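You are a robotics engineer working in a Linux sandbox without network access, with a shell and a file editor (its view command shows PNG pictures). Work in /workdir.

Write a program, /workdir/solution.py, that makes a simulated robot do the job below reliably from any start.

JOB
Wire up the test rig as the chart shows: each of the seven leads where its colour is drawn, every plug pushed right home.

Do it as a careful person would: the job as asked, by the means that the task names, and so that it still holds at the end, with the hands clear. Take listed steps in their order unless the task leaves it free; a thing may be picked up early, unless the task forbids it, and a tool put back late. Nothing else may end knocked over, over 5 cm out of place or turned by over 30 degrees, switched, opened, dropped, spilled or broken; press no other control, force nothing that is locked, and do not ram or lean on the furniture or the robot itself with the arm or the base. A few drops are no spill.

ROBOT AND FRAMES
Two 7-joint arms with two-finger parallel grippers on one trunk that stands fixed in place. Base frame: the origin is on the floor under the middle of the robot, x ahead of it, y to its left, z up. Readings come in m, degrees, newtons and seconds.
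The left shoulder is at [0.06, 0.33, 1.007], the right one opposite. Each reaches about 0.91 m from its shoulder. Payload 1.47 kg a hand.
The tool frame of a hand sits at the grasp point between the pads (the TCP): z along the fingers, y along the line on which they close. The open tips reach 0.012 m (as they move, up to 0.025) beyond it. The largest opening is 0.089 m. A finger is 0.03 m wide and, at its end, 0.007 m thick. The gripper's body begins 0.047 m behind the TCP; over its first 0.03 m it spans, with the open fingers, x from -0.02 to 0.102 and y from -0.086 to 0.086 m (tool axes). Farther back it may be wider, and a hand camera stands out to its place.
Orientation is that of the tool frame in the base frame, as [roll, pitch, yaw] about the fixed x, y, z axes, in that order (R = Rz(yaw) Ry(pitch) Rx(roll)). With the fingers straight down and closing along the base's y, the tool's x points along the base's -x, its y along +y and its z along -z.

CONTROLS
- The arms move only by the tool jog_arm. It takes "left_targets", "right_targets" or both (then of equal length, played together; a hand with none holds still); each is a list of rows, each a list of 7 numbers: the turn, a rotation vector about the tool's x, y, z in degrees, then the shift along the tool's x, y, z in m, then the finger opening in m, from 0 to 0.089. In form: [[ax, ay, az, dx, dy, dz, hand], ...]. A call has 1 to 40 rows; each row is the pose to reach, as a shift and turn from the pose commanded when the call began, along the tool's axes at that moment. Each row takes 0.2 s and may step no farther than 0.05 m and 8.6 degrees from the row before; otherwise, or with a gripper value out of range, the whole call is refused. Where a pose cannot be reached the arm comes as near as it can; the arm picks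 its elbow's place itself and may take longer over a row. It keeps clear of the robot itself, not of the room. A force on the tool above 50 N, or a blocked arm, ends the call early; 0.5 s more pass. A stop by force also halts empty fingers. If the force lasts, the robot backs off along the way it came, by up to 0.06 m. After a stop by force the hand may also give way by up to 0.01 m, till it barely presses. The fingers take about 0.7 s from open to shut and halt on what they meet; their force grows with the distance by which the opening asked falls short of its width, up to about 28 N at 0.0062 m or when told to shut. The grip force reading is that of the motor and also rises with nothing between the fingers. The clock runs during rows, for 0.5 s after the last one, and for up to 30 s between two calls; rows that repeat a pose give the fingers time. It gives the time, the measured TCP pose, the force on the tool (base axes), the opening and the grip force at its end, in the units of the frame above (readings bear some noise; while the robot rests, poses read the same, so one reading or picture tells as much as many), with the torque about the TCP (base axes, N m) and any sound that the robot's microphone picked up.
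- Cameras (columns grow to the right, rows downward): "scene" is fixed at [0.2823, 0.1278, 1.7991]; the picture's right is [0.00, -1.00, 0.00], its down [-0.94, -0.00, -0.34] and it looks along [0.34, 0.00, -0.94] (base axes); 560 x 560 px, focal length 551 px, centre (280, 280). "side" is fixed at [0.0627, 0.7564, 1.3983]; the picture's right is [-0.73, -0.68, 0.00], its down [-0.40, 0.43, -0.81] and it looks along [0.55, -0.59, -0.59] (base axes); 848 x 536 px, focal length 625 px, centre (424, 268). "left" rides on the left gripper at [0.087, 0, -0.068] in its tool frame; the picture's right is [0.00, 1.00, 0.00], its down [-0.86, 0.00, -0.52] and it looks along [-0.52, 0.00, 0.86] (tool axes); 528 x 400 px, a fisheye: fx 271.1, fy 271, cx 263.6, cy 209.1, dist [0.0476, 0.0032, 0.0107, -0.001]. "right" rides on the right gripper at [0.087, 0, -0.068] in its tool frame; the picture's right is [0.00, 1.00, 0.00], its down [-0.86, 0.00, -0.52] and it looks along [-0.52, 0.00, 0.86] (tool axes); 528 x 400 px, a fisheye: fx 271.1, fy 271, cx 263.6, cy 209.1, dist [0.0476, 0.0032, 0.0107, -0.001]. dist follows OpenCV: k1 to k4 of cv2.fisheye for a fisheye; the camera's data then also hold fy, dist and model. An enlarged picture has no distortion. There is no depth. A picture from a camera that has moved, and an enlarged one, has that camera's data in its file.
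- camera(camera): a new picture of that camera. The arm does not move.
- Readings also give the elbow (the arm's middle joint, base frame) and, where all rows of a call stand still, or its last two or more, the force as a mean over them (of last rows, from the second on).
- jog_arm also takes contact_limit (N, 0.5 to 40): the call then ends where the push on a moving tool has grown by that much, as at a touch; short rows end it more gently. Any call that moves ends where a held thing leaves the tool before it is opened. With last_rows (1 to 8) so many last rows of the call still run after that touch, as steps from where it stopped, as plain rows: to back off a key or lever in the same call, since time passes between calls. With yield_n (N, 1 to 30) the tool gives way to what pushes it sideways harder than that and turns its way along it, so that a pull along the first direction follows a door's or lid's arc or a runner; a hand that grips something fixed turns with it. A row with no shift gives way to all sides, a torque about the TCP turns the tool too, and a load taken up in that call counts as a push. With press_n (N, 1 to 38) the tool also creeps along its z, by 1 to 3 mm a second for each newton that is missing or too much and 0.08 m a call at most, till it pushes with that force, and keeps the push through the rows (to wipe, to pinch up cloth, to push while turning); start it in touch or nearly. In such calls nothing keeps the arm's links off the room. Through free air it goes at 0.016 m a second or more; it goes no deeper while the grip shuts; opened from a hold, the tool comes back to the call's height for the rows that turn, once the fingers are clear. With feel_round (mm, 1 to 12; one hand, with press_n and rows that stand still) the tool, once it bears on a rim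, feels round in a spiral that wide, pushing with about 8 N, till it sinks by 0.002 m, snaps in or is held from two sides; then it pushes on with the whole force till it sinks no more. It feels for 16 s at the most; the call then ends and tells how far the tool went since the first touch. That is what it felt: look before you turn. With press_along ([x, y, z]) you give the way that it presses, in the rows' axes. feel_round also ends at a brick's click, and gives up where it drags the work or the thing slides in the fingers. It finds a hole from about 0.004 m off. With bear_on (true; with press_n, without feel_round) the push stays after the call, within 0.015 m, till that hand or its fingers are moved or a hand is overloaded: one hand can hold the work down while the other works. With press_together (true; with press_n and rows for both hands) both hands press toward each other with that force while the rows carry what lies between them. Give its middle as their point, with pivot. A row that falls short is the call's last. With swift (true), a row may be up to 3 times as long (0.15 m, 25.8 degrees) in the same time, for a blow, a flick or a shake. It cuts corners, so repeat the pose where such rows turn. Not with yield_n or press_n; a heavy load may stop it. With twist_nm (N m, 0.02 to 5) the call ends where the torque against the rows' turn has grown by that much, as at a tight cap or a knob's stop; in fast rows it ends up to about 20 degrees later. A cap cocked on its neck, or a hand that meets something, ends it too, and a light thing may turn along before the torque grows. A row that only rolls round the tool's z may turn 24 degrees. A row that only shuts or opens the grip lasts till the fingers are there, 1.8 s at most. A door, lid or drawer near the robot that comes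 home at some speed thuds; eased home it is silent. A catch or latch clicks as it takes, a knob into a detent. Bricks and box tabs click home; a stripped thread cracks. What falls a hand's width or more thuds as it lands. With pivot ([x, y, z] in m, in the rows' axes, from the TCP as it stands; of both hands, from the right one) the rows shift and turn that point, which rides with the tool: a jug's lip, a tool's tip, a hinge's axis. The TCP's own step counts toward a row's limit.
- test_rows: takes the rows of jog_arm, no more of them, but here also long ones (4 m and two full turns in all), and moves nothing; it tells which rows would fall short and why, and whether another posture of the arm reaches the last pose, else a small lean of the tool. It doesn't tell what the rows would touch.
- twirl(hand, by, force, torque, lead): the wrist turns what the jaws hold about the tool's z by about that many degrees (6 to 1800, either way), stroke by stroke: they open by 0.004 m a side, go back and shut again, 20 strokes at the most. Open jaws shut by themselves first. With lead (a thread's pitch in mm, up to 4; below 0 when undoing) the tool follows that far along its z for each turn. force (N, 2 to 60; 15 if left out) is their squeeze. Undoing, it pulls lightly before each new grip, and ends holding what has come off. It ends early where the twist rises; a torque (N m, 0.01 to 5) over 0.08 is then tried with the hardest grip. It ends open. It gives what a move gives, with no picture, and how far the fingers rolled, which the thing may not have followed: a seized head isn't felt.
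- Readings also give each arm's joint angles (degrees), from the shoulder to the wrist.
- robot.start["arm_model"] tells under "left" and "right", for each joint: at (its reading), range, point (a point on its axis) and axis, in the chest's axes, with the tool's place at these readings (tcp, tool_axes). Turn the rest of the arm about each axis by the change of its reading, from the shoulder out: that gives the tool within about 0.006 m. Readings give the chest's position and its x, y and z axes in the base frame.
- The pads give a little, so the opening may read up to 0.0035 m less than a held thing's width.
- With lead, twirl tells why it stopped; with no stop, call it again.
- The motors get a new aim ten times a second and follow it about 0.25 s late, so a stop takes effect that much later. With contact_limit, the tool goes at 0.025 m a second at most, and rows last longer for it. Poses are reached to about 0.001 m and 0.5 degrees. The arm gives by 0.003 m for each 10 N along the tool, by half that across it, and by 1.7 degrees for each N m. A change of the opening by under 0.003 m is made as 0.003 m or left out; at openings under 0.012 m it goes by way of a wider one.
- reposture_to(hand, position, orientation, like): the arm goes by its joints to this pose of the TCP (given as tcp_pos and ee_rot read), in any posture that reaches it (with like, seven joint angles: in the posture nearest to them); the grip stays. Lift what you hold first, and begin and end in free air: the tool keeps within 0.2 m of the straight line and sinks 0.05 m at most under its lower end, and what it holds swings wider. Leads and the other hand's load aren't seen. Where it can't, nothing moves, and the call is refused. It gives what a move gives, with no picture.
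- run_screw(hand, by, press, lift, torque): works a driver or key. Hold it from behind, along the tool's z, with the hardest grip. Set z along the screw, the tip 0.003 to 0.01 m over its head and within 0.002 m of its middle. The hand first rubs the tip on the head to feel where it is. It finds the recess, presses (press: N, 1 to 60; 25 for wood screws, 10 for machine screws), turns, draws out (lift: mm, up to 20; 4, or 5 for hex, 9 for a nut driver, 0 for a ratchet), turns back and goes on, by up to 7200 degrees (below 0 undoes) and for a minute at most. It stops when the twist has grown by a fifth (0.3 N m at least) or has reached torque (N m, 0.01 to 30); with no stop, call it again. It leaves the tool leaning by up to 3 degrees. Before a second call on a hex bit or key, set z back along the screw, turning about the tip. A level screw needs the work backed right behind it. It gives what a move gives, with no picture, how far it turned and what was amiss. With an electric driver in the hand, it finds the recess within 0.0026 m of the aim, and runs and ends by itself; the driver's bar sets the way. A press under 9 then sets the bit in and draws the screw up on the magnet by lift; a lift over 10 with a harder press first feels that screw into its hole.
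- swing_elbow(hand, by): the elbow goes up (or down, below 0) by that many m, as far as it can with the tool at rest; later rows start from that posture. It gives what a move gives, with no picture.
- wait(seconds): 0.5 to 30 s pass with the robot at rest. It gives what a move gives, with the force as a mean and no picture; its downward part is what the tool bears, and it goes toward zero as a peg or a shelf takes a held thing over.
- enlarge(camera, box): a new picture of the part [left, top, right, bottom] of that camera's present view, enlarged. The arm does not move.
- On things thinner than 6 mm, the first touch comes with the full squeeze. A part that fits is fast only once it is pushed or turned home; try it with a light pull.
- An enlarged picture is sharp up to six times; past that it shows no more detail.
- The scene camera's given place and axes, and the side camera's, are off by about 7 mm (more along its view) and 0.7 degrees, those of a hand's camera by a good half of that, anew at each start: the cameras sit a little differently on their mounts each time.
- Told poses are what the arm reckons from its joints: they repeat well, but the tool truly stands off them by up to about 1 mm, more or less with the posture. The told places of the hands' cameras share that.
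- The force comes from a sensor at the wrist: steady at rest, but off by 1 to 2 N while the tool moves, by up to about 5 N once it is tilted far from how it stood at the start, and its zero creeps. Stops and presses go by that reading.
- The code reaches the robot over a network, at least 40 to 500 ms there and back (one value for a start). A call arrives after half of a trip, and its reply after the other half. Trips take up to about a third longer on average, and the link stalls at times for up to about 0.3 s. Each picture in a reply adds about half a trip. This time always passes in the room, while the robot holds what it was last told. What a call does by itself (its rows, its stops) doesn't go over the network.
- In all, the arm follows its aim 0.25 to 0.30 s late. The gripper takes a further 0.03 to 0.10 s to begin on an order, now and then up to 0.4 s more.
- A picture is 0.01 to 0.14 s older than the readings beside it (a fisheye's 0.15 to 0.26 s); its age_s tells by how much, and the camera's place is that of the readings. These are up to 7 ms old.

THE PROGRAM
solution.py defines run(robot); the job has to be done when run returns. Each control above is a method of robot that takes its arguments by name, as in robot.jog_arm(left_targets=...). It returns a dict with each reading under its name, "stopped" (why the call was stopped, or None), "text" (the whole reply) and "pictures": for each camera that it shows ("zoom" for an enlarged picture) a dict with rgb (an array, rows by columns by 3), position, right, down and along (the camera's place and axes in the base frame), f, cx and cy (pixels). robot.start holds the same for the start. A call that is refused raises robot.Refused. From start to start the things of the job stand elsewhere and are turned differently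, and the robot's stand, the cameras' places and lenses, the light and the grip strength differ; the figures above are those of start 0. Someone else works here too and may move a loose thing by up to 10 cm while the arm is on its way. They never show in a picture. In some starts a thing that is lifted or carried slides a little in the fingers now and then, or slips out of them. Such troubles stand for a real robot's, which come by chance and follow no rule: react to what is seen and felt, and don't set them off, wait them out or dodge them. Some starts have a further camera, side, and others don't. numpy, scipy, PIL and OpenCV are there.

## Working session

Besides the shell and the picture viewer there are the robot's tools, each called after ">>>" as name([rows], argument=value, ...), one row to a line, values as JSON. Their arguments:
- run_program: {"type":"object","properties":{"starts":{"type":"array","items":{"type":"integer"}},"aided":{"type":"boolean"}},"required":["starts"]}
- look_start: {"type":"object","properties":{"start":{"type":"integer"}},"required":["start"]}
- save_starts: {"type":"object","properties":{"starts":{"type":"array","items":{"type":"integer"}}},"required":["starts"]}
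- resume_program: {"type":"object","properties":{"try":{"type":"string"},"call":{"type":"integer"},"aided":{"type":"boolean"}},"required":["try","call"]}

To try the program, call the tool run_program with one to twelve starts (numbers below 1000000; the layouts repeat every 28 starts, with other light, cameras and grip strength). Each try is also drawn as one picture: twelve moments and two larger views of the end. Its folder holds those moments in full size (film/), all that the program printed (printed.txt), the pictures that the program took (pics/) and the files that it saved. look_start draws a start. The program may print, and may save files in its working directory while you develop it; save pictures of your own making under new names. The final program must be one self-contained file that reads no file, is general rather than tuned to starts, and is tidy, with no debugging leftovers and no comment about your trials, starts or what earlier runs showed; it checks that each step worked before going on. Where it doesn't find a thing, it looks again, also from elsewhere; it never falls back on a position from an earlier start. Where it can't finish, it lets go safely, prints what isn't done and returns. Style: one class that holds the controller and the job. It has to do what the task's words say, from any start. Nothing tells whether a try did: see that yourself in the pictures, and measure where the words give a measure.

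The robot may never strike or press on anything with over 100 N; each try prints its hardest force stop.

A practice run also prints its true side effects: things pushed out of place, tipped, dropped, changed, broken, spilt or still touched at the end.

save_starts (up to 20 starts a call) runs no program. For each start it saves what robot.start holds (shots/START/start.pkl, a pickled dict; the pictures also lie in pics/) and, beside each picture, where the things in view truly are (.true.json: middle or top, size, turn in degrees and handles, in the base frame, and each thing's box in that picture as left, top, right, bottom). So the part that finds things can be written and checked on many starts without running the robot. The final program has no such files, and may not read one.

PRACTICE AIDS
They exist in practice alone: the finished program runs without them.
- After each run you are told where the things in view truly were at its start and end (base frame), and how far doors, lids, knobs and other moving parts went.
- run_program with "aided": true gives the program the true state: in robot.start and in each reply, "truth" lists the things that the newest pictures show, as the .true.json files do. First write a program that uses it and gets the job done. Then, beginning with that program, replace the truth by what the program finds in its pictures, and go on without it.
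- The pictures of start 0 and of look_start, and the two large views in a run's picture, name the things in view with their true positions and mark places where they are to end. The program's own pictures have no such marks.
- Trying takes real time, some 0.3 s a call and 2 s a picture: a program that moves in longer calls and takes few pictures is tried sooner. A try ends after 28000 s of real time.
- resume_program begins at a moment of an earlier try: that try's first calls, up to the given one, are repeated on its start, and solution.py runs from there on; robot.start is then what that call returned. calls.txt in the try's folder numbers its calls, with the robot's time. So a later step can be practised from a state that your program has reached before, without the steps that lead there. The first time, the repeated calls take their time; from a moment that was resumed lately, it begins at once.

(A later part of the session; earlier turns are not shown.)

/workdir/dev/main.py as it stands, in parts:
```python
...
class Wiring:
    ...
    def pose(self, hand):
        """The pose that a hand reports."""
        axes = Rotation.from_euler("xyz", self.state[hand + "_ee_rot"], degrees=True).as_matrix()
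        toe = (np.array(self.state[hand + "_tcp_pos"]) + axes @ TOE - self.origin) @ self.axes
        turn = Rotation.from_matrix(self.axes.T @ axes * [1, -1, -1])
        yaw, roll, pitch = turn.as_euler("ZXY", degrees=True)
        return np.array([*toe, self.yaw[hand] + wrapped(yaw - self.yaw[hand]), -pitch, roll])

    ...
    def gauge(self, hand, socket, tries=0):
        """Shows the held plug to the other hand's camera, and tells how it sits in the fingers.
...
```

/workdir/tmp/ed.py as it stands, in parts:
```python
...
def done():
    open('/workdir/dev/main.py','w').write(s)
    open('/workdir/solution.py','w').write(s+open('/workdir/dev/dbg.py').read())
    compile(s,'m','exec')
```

>>> run_program(starts=[1,3,5,9,13,17,21,25], aided=true)

```text
start 1: the program ran to its end; ended at 348 s after 213 calls; force stops 0; side effects: none; picture: runs/049_start1/film.png
truly, at the start (base frame, m): black lead middle [0.607, 0.377, 0.753]; black plug middle [0.479, 0.355, 0.756], turned -73.0 degrees; black plug middle [0.489, 0.323, 0.756], turned -73.0 degrees; red lead middle [0.678, 0.469, 0.754]; red plug middle [0.549, 0.458, 0.756], turned -79.0 degrees; red plug middle [0.556, 0.425, 0.756], turned -78.0 degrees; yellow lead middle [0.572, 0.465, 0.753]; yellow plug middle [0.443, 0.46, 0.756], turned -80.0 degrees; yellow plug middle [0.448, 0.427, 0.756], turned -80.0 degrees; grey lead middle [0.695, 0.613, 0.753]; grey plug middle [0.57, 0.6, 0.756], turned -76.0 degrees; grey plug middle [0.578, 0.567, 0.756], turned -76.0 degrees; white lead middle [0.594, -0.075, 0.752]; white plug middle [0.47, -0.055, 0.754], turned -91.0 degrees; white plug middle [0.469, -0.089, 0.754], turned -91.0 degrees; blue lead middle [0.616,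 -0.158, 0.752]
truly, at the end (base frame, m): black lead middle [0.607, 0.377, 0.753]; black plug middle [0.479, 0.355, 0.756], turned -73.0 degrees; black plug middle [0.489, 0.323, 0.756], turned -73.0 degrees; red lead middle [0.659, 0.338, 0.798]; red plug middle [0.549, 0.467, 0.756], turned -159.0 degrees; red plug middle [0.617, 0.278, 0.829], turned -90.0 degrees; yellow lead middle [0.572, 0.463, 0.753]; yellow plug middle [0.443, 0.46, 0.756], turned -80.0 degrees; yellow plug middle [0.449, 0.426, 0.756], turned -83.0 degrees; grey lead middle [0.695, 0.613, 0.753]; grey plug middle [0.57, 0.6, 0.756], turned -76.0 degrees; grey plug middle [0.578, 0.567, 0.756], turned -76.0 degrees; white lead middle [0.574, 0.123, 0.822]; white plug middle [0.493, 0.075, 0.794], turned -89.0 degrees; white plug middle [0.517, 0.188, 0.795], turned -91.0 degrees; blue lead middle [0.616, -0.158, 0.752]
['hub 1', 'jig DATA', 'supply +']

start 3: the program ran to its end; ended at 451 s after 255 calls; force stops 0; side effects: none; picture: runs/049_start3/film.png
truly, at the start (base frame, m): black lead middle [0.647, 0.22, 0.753]; black plug middle [0.518, 0.205, 0.756], turned -76.0 degrees; black plug middle [0.527, 0.172, 0.756], turned -76.0 degrees; red lead middle [0.627, 0.261, 0.753]; red plug middle [0.518, 0.29, 0.756], turned -122.0 degrees; red plug middle [0.5, 0.261, 0.756], turned -122.0 degrees; yellow lead middle [0.546, 0.354, 0.753]; yellow plug middle [0.419, 0.377, 0.756], turned -93.0 degrees; yellow plug middle [0.418, 0.343, 0.756], turned -93.0 degrees; grey lead middle [0.635, 0.481, 0.753]; grey plug middle [0.51, 0.455, 0.756], turned -64.0 degrees; grey plug middle [0.525, 0.425, 0.756], turned -64.0 degrees; white lead middle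 [0.592, -0.204, 0.752]; white plug middle [0.466, -0.22, 0.754], turned -62.0 degrees; white plug middle [0.482, -0.25, 0.754], turned -62.0 degrees; blue lead middle [0.455, -0.228, 0.757]
truly, at the end (base frame, m): black lead middle [0.647, 0.22, 0.753]; black plug middle [0.518, 0.205, 0.756], turned -76.0 degrees; black plug middle [0.527, 0.172, 0.756], turned -76.0 degrees; red lead middle [0.627, 0.261, 0.753]; red plug middle [0.518, 0.29, 0.756], turned -122.0 degrees; red plug middle [0.5, 0.261, 0.756], turned -122.0 degrees; yellow lead middle [0.546, 0.354, 0.753]; yellow plug middle [0.419, 0.377, 0.756], turned -93.0 degrees; yellow plug middle [0.418, 0.343, 0.756], turned -93.0 degrees; grey lead middle [0.635, 0.481, 0.753]; grey plug middle [0.51, 0.455, 0.756], turned -64.0 degrees; grey plug middle [0.525, 0.425, 0.756], turned -64.0 degrees; white lead middle [0.472, -0.202, 0.784]; white plug middle [0.443, -0.076, 0.794], turned -90.0 degrees; white plug middle [0.38, -0.356, 0.756], turned -21.0 degrees; blue lead middle [0.338, -0.344, 0.695]
            ^^^^^^^^^^^^^^^^^^^^^^^^^^
KeyError: 'time cap'

start 5: the program ran to its end; ended at 372 s after 207 calls; force stops 0; side effects: none; picture: runs/049_start5/film.png
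truly, at the start (base frame, m): black lead middle [0.708, 0.189, 0.753]; black plug middle [0.58, 0.203, 0.756], turned -89.0 degrees; black plug middle [0.58, 0.169, 0.756], turned -89.0 degrees; red lead middle [0.625, 0.293, 0.753]; red plug middle [0.497, 0.3, 0.756], turned -84.0 degrees; red plug middle [0.501, 0.266, 0.756], turned -84.0 degrees; yellow lead middle [0.707, 0.308, 0.753]; yellow plug middle [0.581, 0.338, 0.756], turned -95.0 degrees; yellow plug middle [0.578, 0.304, 0.756], turned -95.0 degrees; grey lead middle [0.71, 0.433, 0.753]; grey plug middle [0.584, 0.429, 0.756], turned -80.0 degrees; grey plug middle [0.59, 0.395, 0.756], turned -80.0 degrees; white lead middle [0.713, -0.193, 0.756]; white plug middle [0.587, -0.196, 0.754], turned -60.0 degrees; white plug middle [0.603, -0.226, 0.754], turned -60.0 degrees; blue lead middle [0.664, -0.255, 0.752]
truly, at the end (base frame, m): black lead middle [0.708, 0.189, 0.753]; black plug middle [0.58, 0.203, 0.756], turned -89.0 degrees; black plug middle [0.58, 0.169, 0.756], turned -89.0 degrees; red lead middle [0.669, 0.195, 0.795]; red plug middle [0.518, 0.302, 0.756], turned 127.0 degrees; red plug middle [0.667, 0.128, 0.829], turned -90.0 degrees; yellow lead middle [0.707, 0.308, 0.753]; yellow plug middle [0.581, 0.338, 0.756], turned -95.0 degrees; yellow plug middle [0.578, 0.303, 0.756], turned -94.0 degrees; grey lead middle [0.71, 0.433, 0.753]; grey plug middle [0.584, 0.429, 0.756], turned -80.0 degrees; grey plug middle [0.59, 0.395, 0.756], turned -80.0 degrees; white lead middle [0.616, -0.021, 0.82]; white plug middle [0.543, -0.075, 0.794], turned -90.0 degrees; white plug middle [0.567, 0.038, 0.795], turned -89.0 degrees; blue lead middle [0.663, -0.271, 0.752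]
['hub 1', 'jig DATA', 'supply +']

start 9: the program ran to its end; ended at 492 s after 231 calls; force stops 0; side effects: tr white lead a is still touched; tr white lead is still touched; picture: runs/049_start9/film.png
truly, at the start (base frame, m): black lead middle [0.7, 0.3, 0.753]; black plug middle [0.575, 0.268, 0.756], turned -68.0 degrees; black plug middle [0.588, 0.236, 0.756], turned -68.0 degrees; red lead middle [0.632, 0.283, 0.756]; red plug middle [0.525, 0.349, 0.756], turned -124.0 degrees; red plug middle [0.506, 0.321, 0.756], turned -124.0 degrees; yellow lead middle [0.556, 0.374, 0.753]; yellow plug middle [0.434, 0.396, 0.756], turned -104.0 degrees; yellow plug middle [0.426, 0.363, 0.756], turned -104.0 degrees; grey lead middle [0.632, 0.465, 0.753]; grey plug middle [0.507, 0.486, 0.756], turned -92.0 degrees; grey plug middle [0.506, 0.452, 0.756], turned -92.0 degrees; white lead middle [0.686, -0.192, 0.752]; white plug middle [0.562, -0.177, 0.754], turned -89.0 degrees; white plug middle [0.562, -0.211, 0.754], turned -89.0 degrees; blue lead middle [0.558, -0.231, 0.752]
truly, at the end (base frame, m): black lead middle [0.7, 0.3, 0.753]; black plug middle [0.575, 0.268, 0.756], turned -68.0 degrees; black plug middle [0.588, 0.236, 0.756], turned -68.0 degrees; red lead middle [0.632, 0.283, 0.756]; red plug middle [0.525, 0.349, 0.756], turned -124.0 degrees; red plug middle [0.506, 0.321, 0.756], turned -124.0 degrees; yellow lead middle [0.556, 0.374, 0.753]; yellow plug middle [0.434, 0.396, 0.756], turned -104.0 degrees; yellow plug middle [0.426, 0.363, 0.756], turned -104.0 degrees; grey lead middle [0.632, 0.465, 0.753]; grey plug middle [0.507, 0.486, 0.756], turned -92.0 degrees; grey plug middle [0.506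, 0.452, 0.756], turned -92.0 degrees; white lead middle [0.462, -0.093, 0.8]; white plug middle [0.492, -0.025, 0.802], turned -90.0 degrees; white plug middle [0.454, -0.256, 0.755], turned -5.0 degrees; blue lead middle [0.554, -0.236, 0.752]
            ^^^^^^^^^^^^^^^^^^^^^^^^^^
KeyError: 'time cap'

start 13: the program ran to its end; ended at 287 s after 186 calls; force stops 0; side effects: none; picture: runs/049_start13/film.png
truly, at the start (base frame, m): black lead middle [0.678, 0.174, 0.753]; black plug middle [0.557, 0.201, 0.756], turned -106.0 degrees; black plug middle [0.547, 0.169, 0.756], turned -106.0 degrees; red lead middle [0.642, 0.261, 0.753]; red plug middle [0.514, 0.277, 0.756], turned -90.0 degrees; red plug middle [0.512, 0.243, 0.756], turned -90.0 degrees; yellow lead middle [0.691, 0.318, 0.753]; yellow plug middle [0.578, 0.381, 0.756], turned -112.0 degrees; yellow plug middle [0.565, 0.351, 0.756], turned -107.0 degrees; grey lead middle [0.625, 0.408, 0.753]; grey plug middle [0.504, 0.436, 0.756], turned -100.0 degrees; grey plug middle [0.498, 0.402, 0.756], turned -100.0 degrees; white lead middle [0.593, -0.22, 0.752]; white plug middle [0.477, -0.188, 0.754], turned -109.0 degrees; white plug middle [0.466, -0.221, 0.754], turned -109.0 degrees; blue lead middle [0.675, -0.263, 0.752]
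truly, at the end (base frame, m): black lead middle [0.678, 0.174, 0.753]; black plug middle [0.557, 0.201, 0.756], turned -106.0 degrees; black plug middle [0.547, 0.169, 0.756], turned -106.0 degrees; red lead middle [0.677, 0.193, 0.799]; red plug middle [0.527, 0.281, 0.756], turned 96.0 degrees; red plug middle [0.667, 0.128, 0.829], turned -91.0 degrees; yellow lead middle [0.691, 0.318, 0.753]; yellow plug middle [0.578, 0.381, 0.756], turned -112.0 degrees; yellow plug middle [0.565, 0.351, 0.756], turned -107.0 degrees; grey lead middle [0.625, 0.408, 0.753]; grey plug middle [0.504, 0.436, 0.756], turned -100.0 degrees; grey plug middle [0.498, 0.402, 0.756], turned -100.0 degrees; white lead middle [0.611, 0.008, 0.817]; white plug middle [0.543, -0.076, 0.794], turned -90.0 degrees; white plug middle [0.567, 0.038, 0.795], turned -90.0 degrees; blue lead middle [0.675, -0.264, 0.752]
['hub 1', 'jig DATA', 'supply +']

start 17: the program ran to its end; ended at 355 s after 223 calls; force stops 1, the hardest at 50 N; side effects: none; picture: runs/049_start17/film.png
truly, at the start (base frame, m): black lead middle [0.611, 0.323, 0.753]; black plug middle [0.495, 0.357, 0.756], turned -115.0 degrees; black plug middle [0.481, 0.326, 0.756], turned -115.0 degrees; red lead middle [0.738, 0.4, 0.753]; red plug middle [0.632, 0.421, 0.756], turned -122.0 degrees; red plug middle [0.614, 0.392, 0.756], turned -122.0 degrees; yellow lead middle [0.618, 0.499, 0.754]; yellow plug middle [0.493, 0.466, 0.756], turned -68.0 degrees; yellow plug middle [0.505, 0.434, 0.756], turned -69.0 degrees; grey lead middle [0.635, 0.531, 0.753]; grey plug middle [0.52, 0.584, 0.756], turned -104.0 degrees; grey plug middle [0.51, 0.551, 0.756], turned -106.0 degrees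; white lead middle [0.565, -0.039, 0.755]; white plug middle [0.438, -0.014, 0.754], turned -82.0 degrees; white plug middle [0.456, -0.033, 0.754], turned -86.0 degrees; blue lead middle [0.585, -0.18, 0.756]
truly, at the end (base frame, m): black lead middle [0.611, 0.323, 0.753]; black plug middle [0.495, 0.357, 0.756], turned -115.0 degrees; black plug middle [0.481, 0.326, 0.756], turned -115.0 degrees; red lead middle [0.72, 0.351, 0.812]; red plug middle [0.62, 0.426, 0.756], turned -156.0 degrees; red plug middle [0.667, 0.278, 0.829], turned -91.0 degrees; yellow lead middle [0.618, 0.499, 0.754]; yellow plug middle [0.493, 0.466, 0.756], turned -68.0 degrees; yellow plug middle [0.505, 0.434, 0.756], turned -69.0 degrees; grey lead middle [0.635, 0.531, 0.753]; grey plug middle [0.52, 0.584, 0.756], turned -104.0 degrees; grey plug middle [0.51, 0.551, 0.756], turned -106.0 degrees; white lead middle [0.613, 0.111, 0.815]; white plug middle [0.543, 0.074, 0.794], turned -90.0 degrees; white plug middle [0.567, 0.188, 0.795], turned -91.0 degrees; blue lead middle [0.585, -0.18, 0.756]
['hub 1', 'jig DATA', 'supply +']

start 21: the program ran to its end; ended at 283 s after 184 calls; force stops 0; side effects: none; picture: runs/049_start21/film.png
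truly, at the start (base frame, m): black lead middle [0.602, 0.182, 0.753]; black plug middle [0.476, 0.211, 0.756], turned -95.0 degrees; black plug middle [0.473, 0.177, 0.756], turned -95.0 degrees; red lead middle [0.648, 0.28, 0.753]; red plug middle [0.519, 0.292, 0.756], turned -88.0 degrees; red plug middle [0.521, 0.258, 0.756], turned -88.0 degrees; yellow lead middle [0.591, 0.36, 0.753]; yellow plug middle [0.461, 0.362, 0.756], turned -83.0 degrees; yellow plug middle [0.465, 0.328, 0.756], turned -83.0 degrees; grey lead middle [0.664, 0.421, 0.753]; grey plug middle [0.538, 0.436, 0.756], turned -89.0 degrees; grey plug middle [0.539, 0.402, 0.756], turned -89.0 degrees; white lead middle [0.728, -0.271, 0.752]; white plug middle [0.615, -0.216, 0.754], turned -108.0 degrees; white plug middle [0.604, -0.248, 0.754], turned -108.0 degrees; blue lead middle [0.658, -0.392, 0.754]
truly, at the end (base frame, m): black lead middle [0.602, 0.182, 0.753]; black plug middle [0.476, 0.211, 0.756], turned -95.0 degrees; black plug middle [0.473, 0.177, 0.756], turned -95.0 degrees; red lead middle [0.676, 0.197, 0.799]; red plug middle [0.531, 0.296, 0.756], turned 81.0 degrees; red plug middle [0.667, 0.128, 0.829], turned -90.0 degrees; yellow lead middle [0.591, 0.36, 0.753]; yellow plug middle [0.461, 0.362, 0.756], turned -83.0 degrees; yellow plug middle [0.465, 0.328, 0.756], turned -83.0 degrees; grey lead middle [0.664, 0.421, 0.753]; grey plug middle [0.538, 0.436, 0.756], turned -89.0 degrees; grey plug middle [0.539, 0.402, 0.756], turned -89.0 degrees; white lead middle [0.624, -0.026, 0.822]; white plug middle [0.543, -0.076, 0.794], turned -90.0 degrees; white plug middle [0.567, 0.038, 0.795], turned -89.0 degrees; blue lead middle [0.658, -0.392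, 0.754]
['hub 1', 'jig DATA', 'supply +']

start 25: the program ran to its end; ended at 366 s after 203 calls; force stops 0; side effects: none; picture: runs/049_start25/film.png
truly, at the start (base frame, m): black lead middle [0.646, 0.258, 0.753]; black plug middle [0.517, 0.257, 0.756], turned -82.0 degrees; black plug middle [0.522, 0.223, 0.756], turned -82.0 degrees; red lead middle [0.714, 0.375, 0.754]; red plug middle [0.591, 0.333, 0.756], turned -64.0 degrees; red plug middle [0.607, 0.302, 0.756], turned -64.0 degrees; yellow lead middle [0.595, 0.26, 0.759]; yellow plug middle [0.496, 0.34, 0.756], turned -122.0 degrees; yellow plug middle [0.478, 0.311, 0.756], turned -122.0 degrees; grey lead middle [0.676, 0.433, 0.753]; grey plug middle [0.563, 0.49, 0.756], turned -109.0 degrees; grey plug middle [0.553, 0.458, 0.756], turned -109.0 degrees; white lead middle [0.64, -0.188, 0.752]; white plug middle [0.524, -0.141, 0.754], turned -104.0 degrees; white plug middle [0.515, -0.174, 0.754], turned -104.0 degrees; blue lead middle [0.681, -0.293, 0.752]
truly, at the end (base frame, m): black lead middle [0.646, 0.258, 0.753]; black plug middle [0.517, 0.257, 0.756], turned -82.0 degrees; black plug middle [0.522, 0.223, 0.756], turned -82.0 degrees; red lead middle [0.708, 0.229, 0.798]; red plug middle [0.587, 0.342, 0.756], turned -151.0 degrees; red plug middle [0.667, 0.178, 0.829], turned -90.0 degrees; yellow lead middle [0.532, 0.202, 0.786]; yellow plug middle [0.499, 0.319, 0.757], turned 15.0 degrees; yellow plug middle [0.464, 0.302, 0.757], turned 38.0 degrees; grey lead middle [0.676, 0.433, 0.753]; grey plug middle [0.563, 0.49, 0.756], turned -109.0 degrees; grey plug middle [0.553, 0.458, 0.756], turned -109.0 degrees; white lead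 middle [0.624, 0.023, 0.822]; white plug middle [0.543, -0.025, 0.795], turned -89.0 degrees; white plug middle [0.567, 0.088, 0.795], turned -90.0 degrees; blue lead middle [0.681, -0.293, 0.752]
['hub 1', 'jig DATA', 'supply +']
```

```bash
cd /workdir; for s in 1 3 5 9 13 17 21 25; do echo "--- $s"; grep "PUSH\|  held\|^>>\|!!\|first gauge\|heard: pop\|passed" runs/049_start$s/log.txt | sed 's/true tilt/tt/; s/  */ /g' | cut -c1-110 | awk '{printf "%s;", $0} /PUSH|!!/{print ""}' | cut -c1-420; done
```

```text
--- 1
>> take A [ -42. -290. 0.] 0; held 23 lean 70/68 tip -4.0 -38.1 roll 0 tt 14 vs 15 err [ 0.2 -0.1 -0.3]; held 16 lean 70/68 tip -4.0 -39.1 roll 0 tt 14 vs 15 err [-0.9 -0. -1. ]; PUSH hub 1 L70 OK (-0.8,0.0)2.3:8 (-1.8,-0.3)2.2:9 (0.4,0.1)2.1:7 (-1.0,-0.8)2.7:7 4.7:9 5.7:10 6.7:13 6.9:15;
>> take C [ -55. -323. 0.] 36; held 24 lean 54/54 tip -3.7 -32.0 roll 0 tt 1 vs 1 err [ 0.7 -0.2 -0.8]; held 18 lean 56/54 tip -3.5 -31.8 roll 0 tt 1 vs 1 err [-0.3 -0.1 -0.4]; PUSH jig DATA L56 OK (-0.7,0.2)1.0:7 (-1.4,0.1)0.9:7 (0.7,0.2)1.1:6 (-0.9,-0.7)1.2:7 (-1.2,0.7)1.0:7 (0.4,-0.;
>> side grip; 138 t=222 pull_out<again r [0.2 -38.4 94.9 | 90 54.1 -0] F=[-1.4, 0.5, -1.5] gap=8.0 q=[-9, 57, 60, 108, 16, ; held 17 lean 52/54 tip -7.7 -33.0 roll 90 tt 2 vs 3 err [ 0.3 0.4 -0.1]; held 17 lean 54/54 tip -8.0 -33.0 roll 90 tt 2 vs 1 err [-0. -0.3 1. ]; PUSH jig DATA L54 OK (-0.5,-1.2)-0.2:8 (-0.9,-0.5)-0.3:7 (0.6,-0.6)-0.2:7 (0.1,-1.6)0.1:7 (-0.8,0.2)-0.2:7 (0;
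>> take banana [ 46. 194. 0.] 12; held 39 lean 60/60 tip -3.2 -42.0 roll 0 tt 5 vs 5 err [-1.2 0.2 1.7]; held 31 lean 58/60 tip -4.2 -42.2 roll 0 tt 6 vs 3 err [-1.4 0.8 1.3]; PUSH supply + L58 OK (-0.2,-0.3)-1.5:8 (-2.2,0.2)-1.5:8 (0.8,-0.0)-1.3:9 (-1.3,-2.0)2.0:3 3.2:4 7.2:3 8.0:6 8;
--- 3
>> take A [ 3. -301. 0.] 28;>> shift A [ 3. -301. 0.] 28;!! white to hub 1: something lies under the fingers;
>> take A [ 3. -301. 0.] 28;>> shift A [ 3. -301. 0.] 28;>> take A [ -44. -347. 0.] 32;>> nudge A [ -44. -347. 0.] 32;>> take A [ -46. -350. 0.] 32;>> nudge A [ -46. -350. 0.] 32;>> take A [ -45. -346. 0.] 32;>> shift A [ -45. -346. 0.] 32;>> take A [ -90. -418. 0.] 32; held 21 lean 66/68 tip -5.0 -35.1 roll 0 tt 11 vs 11 err [-0. -0.2 -0.2]; held 19 lean 66/68 tip -5.2 -33.8 roll 0 tt 11 vs 11 err [ 0. -0.5 0.6]; PU
>> take C [ -69. -350. 0.] 56;>> shift C [ -69. -350. 0.] 56;>> take C [ -98. -436. 0.] 84;>> shift C [ -98. -436. 0.] 84;>> take C [ -55. -392. 0.] 264;>> nudge C [ -55. -392. 0.] 264;>> take C [-106. -384. 0.] 56;>> nudge C [-106. -384. 0.] 56;>> take C on edge [-128. -408. 0.] 52;>> shift C on edge [-128. -408. 0.] 52;>> take C [ -85. -436. 0.] 68;
--- 5
>> take A [ 22. -276. 0.] 28;>> shift A [ 22. -276. 0.] 28;>> take A [ -39. -406. 0.] 52;>> shift A [ -39. -406. 0.] 52;>> take A [ -60. -379. 0.] 48; held 23 lean 70/68 tip -3.5 -38.6 roll 0 tt 14 vs 15 err [-0. -0.5 -1.6]; held 17 lean 72/68 tip -3.2 -38.3 roll 0 tt 13 vs 17 err [-0.4 -1.8 -1.5]; PUSH hub 1 L72 OK (0.0,-0.3)1.3:9 (-0.4,-0.4)1.2:8 (0.8,0.1)1.1:9 (-0.4,-1.3)1.3:8 (-0.3,0.3)1.3:9 (0.6,-1.4);
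>> take C [ -16. -307. 0.] 64; held 25 lean 58/60 tip -5.0 -32.7 roll 0 tt 4 vs 3 err [ 0.3 -1.2 0.5]; held 21 lean 60/60 tip -4.7 -34.0 roll 0 tt 4 vs 5 err [-1. -1.3 -0.7]; PUSH jig DATA L60 OK (-0.9,0.0)1.7:6 1.9:8 2.9:10 3.3:12 4.5:15 (-2.5,0.2)7.2:15* | miss [-0.7 0. ];
>> side grip; 150 t=276 pull_out<again r [0.5 -38.5 94.4 | 90 54.0 0] F=[0.5, 0.1, -0.6] gap=7.9 q=[-17, 39, 45, 110, 51, 3; held 24 lean 54/54 tip -6.5 -33.2 roll 90 tt 1 vs 1 err [-0.1 -0.1 0.1]; held 25 lean 54/54 tip -7.2 -33.2 roll 90 tt 2 vs 1 err [-0.8 -0.9 0.2]; PUSH jig DATA L54 OK (-0.5,-0.8)0.5:7 0.9:10 2.0:10 3.0:13 (-0.8,-1.7)6.0:12* | miss [-0.7 -0.8];
>> take banana [-59. 186. 0.] 8; held 39 lean 60/60 tip -4.0 -43.0 roll 0 tt 6 vs 5 err [1.8 0.1 1.1]; held 34 lean 60/60 tip -3.2 -42.5 roll 0 tt 5 vs 5 err [ 1.9 -0.5 1.2]; PUSH supply + L60 OK (1.1,0.4)1.7:3 3.0:6 7.2:4 7.8:7 8.0:8 8.6:10 9.1:12 9.5:15 (0.4,0.3)13.8:14* | miss [0.;
--- 9
>> take A [ 49. -308. 0.] 0; held 20 lean 70/68 tip -4.0 -37.3 roll 0 tt 13 vs 15 err [ 0.1 -0.3 0.2]; held 9 lean 60/68 tip -7.2 -35.8 roll 0 tt 13 vs 5 err [-0. -1. 0.6];!! white to hub 1: the plug is not held well;
>> take C [ 42. -340. 0.] 44;>> take A [ 35. -318. 0.] 24;>> shift C [ 42. -340. 0.] 44;>> shift C on edge [ -11. -390. 0.] 40;>> take A [ 20. -360. 0.] 316;>> nudge A [ 20. -360. 0.] 316;>> take A [ 24. -350. 0.] 320;>> nudge A [ 24. -350. 0.] 320;>> take A [ 27. -324. 0.] 320; held 19 lean 66/60 tip -4.2 -35.7 roll 0 tt 10 vs 11 err [-0.7 -0.3 -1.7]; held 6 lean 54/60 tip -8.0 -32.5 roll 0 tt 10 vs 1 err [-0.4 -0.8
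>> take A [ 27. -328. 0.] 324; held 11 lean 70/60 tip -12.5 -34.7 roll 0 tt 12 vs 15 err [-2.9 -0.8 4.4]; held 8 lean 64/60 tip -8.7 -39.5 roll 0 tt 12 vs 9 err [ 1.2 0.5 -2.3];!! white to hub 1: the plug is not held well;
>> shift A [ 25. -326. 0.] 332;>> take A [ -73. -354. 0.] 328; held 17 lean 70/68 tip -8.2 -31.3 roll 90 tt 15 vs 15 err [ 0.1 -0.9 -1.5]; held 22 lean 72/68 tip -8.7 -32.1 roll 90 tt 15 vs 17 err [-1.3 -1.6 -0.9]; PUSH hub 1 L72 FAIL (0.2,0.2)3.1:10 (-0.8,0.3)2.8:9 miss [0. 0.];
--- 13
>> take A [ -86. -274. 0.] 340;>> shift A [ -86. -274. 0.] 340;>> take A [ -88. -344. 0.] 348; held 22 lean 64/68 tip -7.2 -37.8 roll 0 tt 7 vs 9 err [-1. -0.8 -1.5]; held 17 lean 64/68 tip -7.2 -36.8 roll 0 tt 7 vs 9 err [-0.8 -0.7 -0.1]; PUSH hub 1 L64 OK (-1.0,-0.2)3.2:6 3.6:8 4.5:10 5.5:13 5.8:16 (-1.9,-0.7)9.9:13* | miss [ 0. -0.2];
>> take C [ -98. -298. 0.] 12; held 25 lean 54/54 tip -4.0 -30.0 roll 0 tt 0 vs 1 err [-0.4 0.2 1.1]; held 22 lean 56/54 tip -4.2 -31.5 roll 0 tt 1 vs 1 err [-0.9 -0.9 -0.2]; PUSH jig DATA L56 OK (-0.9,0.4)0.9:5 1.4:8 1.8:10 2.6:12 3.3:14 (-2.0,0.1)5.9:14* | miss [0. 0.4];
>> side grip; 128 t=202 pull_out<again r [0.1 -37.4 93.8 | 90 54.1 0] F=[1.2, 0.7, -0.7] gap=8.0 q=[-18, 40, 47, 111, 50, 3; held 22 lean 54/54 tip -7.5 -32.5 roll 90 tt 1 vs 1 err [ 0.1 -0.8 0.8]; held 22 lean 54/54 tip -7.7 -32.5 roll 90 tt 1 vs 1 err [-0.9 -0.9 0.4]; PUSH jig DATA L54 OK (-0.2,-0.2)0.0:8 0.3:10 1.8:11 2.4:13 (-0.4,-1.8)6.1:14* | miss [ 0. -0.2];
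>> take banana [-49. 159. 0.] 0; held 37 lean 62/60 tip -4.5 -43.5 roll 0 tt 5 vs 7 err [0.5 0. 1.1]; held 31 lean 60/60 tip -5.7 -42.5 roll 0 tt 6 vs 5 err [-0.2 -0.6 1.4]; PUSH supply + L60 OK (-1.1,-0.4)2.8:3 3.4:5 4.3:7 8.2:5 8.8:8 9.2:10 9.6:12 10.1:14 (-2.3,-0.3)14.3:11* 14.4:;
--- 17
>> take C [-109. -264. 0.] 4;>> take A [-126. -244. 0.] 8;>> shift C [-109. -264. 0.] 4;>> take A [-116. -246. 0.] 0; held 25 lean 68/68 tip -4.0 -36.8 roll 0 tt 13 vs 13 err [-0.6 0.2 -1.3]; held 22 lean 70/68 tip -3.7 -35.8 roll 0 tt 13 vs 15 err [-0.6 -0.6 -0.5]; PUSH hub 1 L70 OK (-0.1,-0.6)1.1:9 (-0.6,0.3)3.3:6 4.5:7 5.0:10 5.7:13 7.8:14 7.8:17 (-1.4,0.8)7.9:22 | -0.3:;
>> take C [ -80. -406. 0.] 60; held 25 lean 50/54 tip -6.0 -30.0 roll 0 tt 5 vs 5 err [ 0.3 -0.4 -0.6]; held 20 lean 50/54 tip -5.7 -31.0 roll 0 tt 5 vs 5 err [-0.6 -0.5 -1.3]; PUSH jig DATA L50 OK (0.0,0.8)2.4:5 2.4:8 2.7:10 3.6:12 4.0:13 4.7:15 (-0.7,0.5)6.8:0* 6.7:4 6.7:7 6.7:8 6.6:;
>> side grip; 147 t=244 pull_out<again r [1.6 -37.4 94.9 | 90 54.4 -0] F=[-0.2, 1.9, -0.7] gap=8.0 q=[-5, 58, 55, 96, 19, 1; held 21 lean 54/54 tip -7.5 -33.5 roll 90 tt 2 vs 1 err [-0.1 0.1 0.3]; held 21 lean 54/54 tip -8.2 -34.0 roll 90 tt 2 vs 1 err [-1. -0.5 -0.5]; PUSH jig DATA L54 OK (0.6,-0.2)1.1:6 (0.6,-0.1)0.9:5 (0.9,0.2)0.7:8 (0.6,-0.7)1.4:6 1.7:8 2.0:11 3.0:11 3.9:1;
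>> take banana [ 54. 157. 0.] 328; held 35 lean 68/68 tip -6.2 -41.3 roll 0 tt 13 vs 13 err [ 0.2 -0.6 2.9]; held 35 lean 66/68 tip -7.2 -41.6 roll 0 tt 13 vs 11 err [0.1 0.2 2.5]; PUSH supply + L66 OK (-0.6,-0.4)-4.6:7 (-2.6,-0.3)-4.5:7 (2.5,-0.4)-1.4:2 -0.6:4 0.3:7 0.9:10 3.0:11 3.4:13 3;
--- 21
>> take A [ 53. -300. 0.] 340; held 21 lean 70/68 tip -3.7 -37.6 roll 0 tt 14 vs 15 err [ 0.1 -1. -0.1]; held 16 lean 70/68 tip -4.0 -36.6 roll 0 tt 13 vs 15 err [-0.8 -0.5 0.3]; PUSH hub 1 L70 OK (-0.6,0.1)2.1:6 3.0:8 3.6:11 4.5:14 (-1.1,-0.0)8.8:10* 8.8:16 | miss [0. 0.1];
>> take C [ 15. -327. 0.] 56;>> shift C [ 15. -327. 0.] 56;>> take C [ -74. -390. 0.] 52; held 22 lean 54/54 tip -3.2 -29.0 roll 0 tt 2 vs 1 err [-0. -0.4 1.4]; held 16 lean 56/54 tip -3.5 -29.3 roll 0 tt 2 vs 1 err [-0.4 0.1 2. ]; PUSH jig DATA L56 OK (-0.1,0.2)-0.8:6 -0.5:8 0.6:10 1.0:12 1.7:15 (-0.9,0.5)4.5:15* | miss [0. 0.2];
>> side grip; 126 t=198 pull_out<again r [0.5 -37.5 94.3 | 90 54.3 0] F=[-0.6, -3.4, 1.5] gap=8.0 q=[-18, 40, 46, 111, 52, ; held 21 lean 54/54 tip -5.2 -32.2 roll 90 tt 0 vs 1 err [0.5 0. 1.9]; held 21 lean 56/54 tip -5.5 -32.2 roll 90 tt 1 vs 1 err [-0.9 -0.2 1.7]; PUSH jig DATA L52 OK (-0.2,-0.1)-0.9:5 -0.0:8 0.8:10 1.5:12 (-0.4,-1.4)5.3:11* 5.3:15 | miss [ 0. -0.1];
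>> take banana [-39. 175. 0.] 0; held 34 lean 60/60 tip -5.7 -44.2 roll 0 tt 6 vs 5 err [ 0.2 0.7 -0. ]; held 37 lean 60/60 tip -5.7 -44.0 roll 0 tt 6 vs 5 err [ 0.5 -0.4 0.2]; PUSH supply + L60 OK (-0.7,0.3)4.5:4 5.2:6 9.1:4 9.9:7 10.2:9 10.4:10 11.0:13 (-1.6,0.4)15.5:11* 15.5:13 | mi;
--- 25
>> take A [ -40. -278. 0.] 348;>> shift A [ -40. -278. 0.] 348;>> take A [ -45. -348. 0.] 348; held 19 lean 64/68 tip -6.7 -35.3 roll 0 tt 8 vs 9 err [-0.1 0.9 0.2]; held 12 lean 66/68 tip -6.0 -36.6 roll 0 tt 8 vs 11 err [-1.6 1.8 -1.3]; PUSH hub 1 L66 OK (-0.5,0.5)0.9:8 (-1.3,-0.5)1.2:7 (0.4,-0.2)0.9:7 (-1.4,-0.9)2.7:5 3.2:9 4.7:10 5.2:13 5.3:1;
>> take C [ -48. -311. 0.] 32; held 24 lean 54/54 tip -2.2 -28.3 roll 0 tt 1 vs 1 err [-0.1 1.5 0.4]; held 20 lean 56/54 tip -2.2 -28.0 roll 0 tt 1 vs 1 err [-0.9 2.3 0.5]; PUSH jig DATA L56 OK (0.3,0.1)-0.5:8 (-1.5,-0.4)0.4:7 0.9:10 1.5:10 1.8:14 3.1:15 (-2.9,-0.4)3.1:20 | -7.3:4 ;
>> side grip; 139 t=255 pull_out<again r [0.7 -38.3 94.0 | 90 54.1 -0] F=[0.4, -0.3, 0.2] gap=8.1 q=[-16, 47, 52, 108, 41, ; held 16 lean 54/54 tip -8.0 -34.2 roll 90 tt 0 vs 1 err [-1. -0. 0.]; held 18 lean 54/54 tip -8.5 -34.2 roll 90 tt 1 vs 1 err [-1.1 0.4 -0.7]; PUSH jig DATA L54 OK (-0.4,-0.8)1.4:6 1.8:9 1.9:12 | (-3.1,-1.8)1.3:9 (-0.4,-1.9)2.3:8 2.6:10 3.6:12 4.4:14 (;
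>> take banana [ 47. 172. 0.] 28; held 34 lean 58/60 tip -6.2 -42.2 roll 0 tt 3 vs 3 err [-0.8 0. 2.1]; held 33 lean 56/60 tip -8.0 -42.7 roll 0 tt 4 vs 1 err [-1.6 1.5 1.1]; PUSH supply + L56 OK (-0.3,-0.2)-0.7:7 (-2.2,-1.8)3.2:3 4.1:5 8.3:3 8.9:6 9.4:9 10.1:11 10.8:13 (-3.2,-2.2)15;
```

```bash
cd /workdir && for f in runs/049_start17 runs/048_start62 runs/048_start63 runs/047_start42; do echo "-- $f"; grep -B4 -A2 -i "passed\|force on" $f/log.txt | grep -v "pic \|detect" | cut -c1-210 | head -9; done
```

```text
-- runs/049_start17
>> take A [-126. -244.    0.] 8
   no way
>> shift C [-109. -264.    0.] 4
  56 t=85 reach_for<shift r [-78.1 -260.3 42.1 | 4 35.0 0] F=[0.1, 0.6, 1.0] gap=22.8 q=[-8, 21, 48, 134, -95, 32, 115, 1.27]
  57 t=88 touch_down<reach_for r [-77.9 -261.4 18.5 | 4 35.1 0] F=[0.0, 0.6, 1.6] gap=22.8 q=[-6, 25, 46, 134, -101, 34, 120, 1.26] stopped in row 12 (right hand): the force on the tool changed by as much as wa
  58 t=89 fingers<shift r [-79.1 -261.4 18.7 | 4 35.1 0] F=[-0.2, 0.9, 2.0] gap=13.2 q=[-6, 25, 46, 134, -101, 34, 120, 1.26]
  59 t=92 shift<_m r [-45.0 -402.9 29.8 | 4 35.1 0] F=[0.1, 0.5, 0.7] gap=13.2 q=[-24, 15, 39, 140, -118, 16, 122, 1.28]
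  60 t=94 touch_down<shift r [-44.9 -403.0 18.5 | 4 35.1 0] F=[-0.1, 0.9, 1.6] gap=13.2 q=[-24, 18, 40, 139, -121, 18, 124, 1.27] stopped in row 9 (right hand): the force on the tool changed by as much as was a
  61 t=96 fingers<shift r [-44.9 -402.9 18.3 | 4 35.0 0] F=[0.0, 0.6, 1.1] gap=22.8 q=[-24, 18, 40, 139, -121, 18, 124, 1.27]
-- runs/048_start62
>> take banana [-86. 109.   0.] 336
  51 t=72 reach_for<take l [-73.4 103.2 24.9 | -24 -22.1 0] F=[0.0, 0.1, 0.0] gap=21.6 q=[0, 30, 3, 104, -10, 68, -16, 1.24]
  52 t=75 touch_down<reach_for l [-73.4 103.3 0.4 | -24 -22.0 0] F=[-0.2, 0.1, 0.2] gap=21.6 q=[0, 32, 3, 104, -10, 65, -15, 1.23] stopped in row 11 (left hand): the force on the tool changed by as much as was 
  53 t=76 fingers<take l [-73.4 103.3 0.4 | -24 -22.0 0] F=[0.1, 0.2, -0.1] gap=11.9 q=[0, 32, 3, 104, -10, 65, -15, 1.23]
  54 t=78 gauge<deliver l [-10.3 100.5 214.8 | -12 5.1 -0] F=[-0.2, -0.1, -0.6] gap=11.9 q=[-4, 7, 3, 106, 1, 62, -14, 1.29]
--
  held 36 lean 74/68 tip -4.5 -45.3 roll 0 
  57 t=85 approach<push_in l [105.8 45.6 146.7 | 0 74.1 -0] F=[0.3, -0.4, -0.4] gap=11.9 q=[144, -58, -125, 125, 13, -68, -48, 1.13]
  58 t=87 push_in<push_in l [103.7 46.6 121.0 | -0 74.0 -0] F=[0.4, -0.3, -0.4] gap=11.9 q=[145, -62, -127, 124, 10, -70, -48, 1.12]
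-- runs/048_start63
>> take banana [ 16. 148.   0.] 0
  51 t=66 reach_for<take l [28.3 148.3 24.9 | 0 -30.0 0] F=[-0.3, 0.1, 0.4] gap=22.0 q=[2, 56, 19, 62, -7, 93, 18, 1.13]
  52 t=69 touch_down<reach_for l [27.9 147.0 0.7 | 0 -30.0 0] F=[-0.2, 0.3, 1.0] gap=22.0 q=[2, 57, 18, 63, -7, 91, 18, 1.12] stopped in row 12 (left hand): the force on the tool changed by as much as was asked
  53 t=70 fingers<take l [29.3 146.9 3.3 | 0 -29.7 0] F=[0.9, 1.0, 5.7] gap=12.3 q=[2, 57, 18, 63, -7, 91, 18, 1.12] stopped in row 1 (left hand): the force on the tool passed its limit at 50 N (the readings ar
  54 t=72 gauge<deliver l [-11.1 99.8 212.3 | -12 4.6 0] F=[-0.5, 0.0, 0.1] gap=12.1 q=[-2, 6, 25, 109, -4, 62, 13, 1.29]
  REFUSED reposture_to ['reposture', 'gauge'] it found no way there; nothing moved
--
  held 40 lean 60/60 tip -1.7 -47.0 roll 0 
  57 t=79 approach<push_in l [102.3 46.2 148.5 | -0 60.2 0] F=[-0.3, 0.1, -0.2] gap=12.1 q=[-93, -49, 116, 129, 2, -22, 50, 1.18]
-- runs/047_start42
>> take banana [-78. 181.   0.] 356
  51 t=60 reach_for<take l [-65.1 179.9 25.1 | -4 -30.0 0] F=[0.2, 0.0, 0.1] gap=21.6 q=[-29, 25, 28, 115, -14, 74, 4, 1.25]
  52 t=63 touch_down<reach_for l [-65.7 180.6 0.5 | -4 -30.3 -0] F=[0.3, 0.5, 0.7] gap=21.6 q=[-30, 29, 29, 115, -16, 71, 6, 1.24] stopped in row 12 (left hand): the force on the tool changed by as much as was 
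  53 t=64 fingers<take l [-65.8 180.6 0.5 | -4 -30.3 -0] F=[0.1, 0.4, 0.1] gap=12.1 q=[-30, 29, 29, 115, -16, 71, 6, 1.24]
  54 t=66 gauge<deliver l [-11.2 99.4 215.4 | -12 5.4 0] F=[-0.1, -0.2, -0.1] gap=12.1 q=[-29, -14, 33, 127, 10, 60, -14, 1.3]
--
  held 33 lean 60/60 tip -4.5 -41.7 roll 0 true tilt 5 vs 5 err [ 0.7 -0.8  0.4]
  57 t=73 approach<push_in l [105.7 46.2 142.6 | -0 60.2 -0] F=[-1.0, 1.0, 2.0] gap=12.1 q=[42, 21, -23, 148, 18, -46, 5, 1.26]
  58 t=75 push_in<push_in l [104.5 46.7 118.0 | 0 60.1 -0] F=[-0.9, 0.9, 2.2] gap=12.1 q=[41, 26, -22, 147, 18, -49, 8, 1.25]
```

```bash
cd /workdir && for f in $(grep -l "passed its limit" runs/04[5-9]_start*/log.txt); do echo "-- $f"; grep -B2 "passed its limit" $f | grep -v "pic \|detect" | sed 's/q=\[[^]]*\]//; s/stopped in row.*changed.*/touch/; s/the force on the tool passed its limit.*/LIMIT/' | cut -c1-170 | head -6; done
```

```text
-- runs/046_start43/log.txt
>> take C [ -11. -308.    0.] 40
  320 t=607 reach_for<take r [22.2 -292.1 62.3 | 41 -11.8 -3] F=[3.1, 1.1, 2.7] gap=22.8  stopped in row 11 (right hand): LIMIT
!! white to jig DATA: the right hand did not arrive (stopped in row 11 (right hand): LIMIT
-- runs/046_start50/log.txt
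  223 t=378 nudge<_m l [-65.6 186.5 31.4 | -40 0.2 0] F=[-0.3, 0.4, 0.1] gap=0.0 
  224 t=381 touch_down<nudge l [-65.6 186.0 11.1 | -40 -0.2 -0] F=[-0.4, 0.3, 0.3] gap=0.0  touch
  225 t=383 nudge<_m l [-73.6 192.6 11.2 | -40 -0.2 -0] F=[-0.7, 0.2, 1.7] gap=0.0  stopped in row 9 (left hand): LIMIT
-- runs/047_start42/log.txt
  290 t=440 nudge<_m r [-12.5 -470.5 29.0 | 24 0.1 -0] F=[0.2, -0.2, -0.1] gap=0.0 
  291 t=442 touch_down<nudge r [-12.6 -470.2 8.7 | 24 0.2 -0] F=[0.0, 0.1, -0.6] gap=0.0  touch
  292 t=445 nudge<_m r [-22.1 -481.3 8.6 | 24 -0.4 0] F=[-0.4, 0.0, 0.8] gap=0.0  stopped in row 12 (right hand): LIMIT
-- runs/048_start62/log.txt
  129 t=210 touch_down<reach_for l [37.4 83.4 20.0 | -36 34.8 10] F=[0.1, -0.2, 0.4] gap=21.6  touch
  130 t=212 fingers<shift l [37.4 83.3 20.0 | -36 34.8 10] F=[-0.3, -0.4, -0.2] gap=11.5  stopped in row 2 (left hand): the held thing left the tool; the commanded pose i
  131 t=214 shift<_m l [39.6 205.5 43.9 | -36 35.2 10] F=[0.1, -0.3, -0.2] gap=11.5  stopped in row 8 (left hand): LIMIT
!! black to supply -: the left hand did not arrive (stopped in row 8 (left hand): LIMIT
-- runs/048_start63/log.txt
  51 t=66 reach_for<take l [28.3 148.3 24.9 | 0 -30.0 0] F=[-0.3, 0.1, 0.4] gap=22.0 
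  52 t=69 touch_down<reach_for l [27.9 147.0 0.7 | 0 -30.0 0] F=[-0.2, 0.3, 1.0] gap=22.0  touch
  53 t=70 fingers<take l [29.3 146.9 3.3 | 0 -29.7 0] F=[0.9, 1.0, 5.7] gap=12.3  stopped in row 1 (left hand): LIMIT
```

```bash
cd /workdir && cat > tmp/e53.py <<'EOF'
import sys
sys.path.insert(0,'tmp'); from ed import rep, between, done
rep('''    def gauge(self, hand, socket, tries=0):''','''    def gauge(self, hand, socket):''')
rep('''0.215, (-12, -30)[tries % 2] * side, 55, 0])''','''0.215, -12 * side, 55, 0])''')
rep('''        if (abs(self.pose(hand) - pose) > [0.007] * 3 + [5] * 3).any():''',
'''        if self.pose(hand)[4] < 50 or np.linalg.norm((self.pose(hand) - pose)[:3]) > 0.01:''')
rep('''*self.gauge(hand, socket, tries), tries, (0, 4, 8))''','''*self.gauge(hand, socket), tries, (0, 4, 8))''')
done()
EOF
python tmp/e53.py; diff dev/main_v9b.py dev/main.py; cp dev/main.py dev/main_v10.py; cp dev/main.py solution.py; awk 'length>110' solution.py; python -c "import solution"
```

```text
104a105
> PATIENCE = 3600  # seconds after which no new try is begun
197a199
>         self.doubts = Counter()  # how often a socket's plug snapped in without giving way
228c230
<     def obstacles(self, cables=False, margin=True):
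---
>     def obstacles(self, cables=False, margin=True, plugs=0.045):
235c237
<             above = np.minimum(0.08, 0.11 - distance) if cables else np.where(distance < 0.011, 0.045, -1)
---
>             above = np.minimum(0.08, 0.11 - distance) if cables else np.where(distance < 0.011, plugs, -1)
1009c1011,1012
<         table, outline = self.obstacles(margin=False), self.outline(thickness if roll == 90 else width)
---
>         table = self.obstacles(margin=False, plugs=0.032 if roll == 90 else 0.045)
>         outline = self.outline(thickness if roll == 90 else width)
1069a1073
>         firm = 24 if engaged and "phone" not in socket else 19
1072c1076
<             if force[2] > (19 if (engaged or moved[2] < -0.0007) and not self.snapped else 11.5):
---
>             if force[2] > (firm if (engaged or moved[2] < -0.0007) and not self.snapped else 11.5):
1173a1178,1181
>         if self.snapped and not home:
>             # Where sweeping twice has changed nothing, it is the hand that leans on a cable.
>             self.doubts[socket] += 1
>             home = self.doubts[socket] > 2
1242a1251,1253
>         if roll:
>             # A plug on edge goes in from the side, where the hand has to pass over other plugs.
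>             holds.append((36, 0.027))
1346a1358,1359
>             if self.state["clock"] > PATIENCE:
>                 return
```

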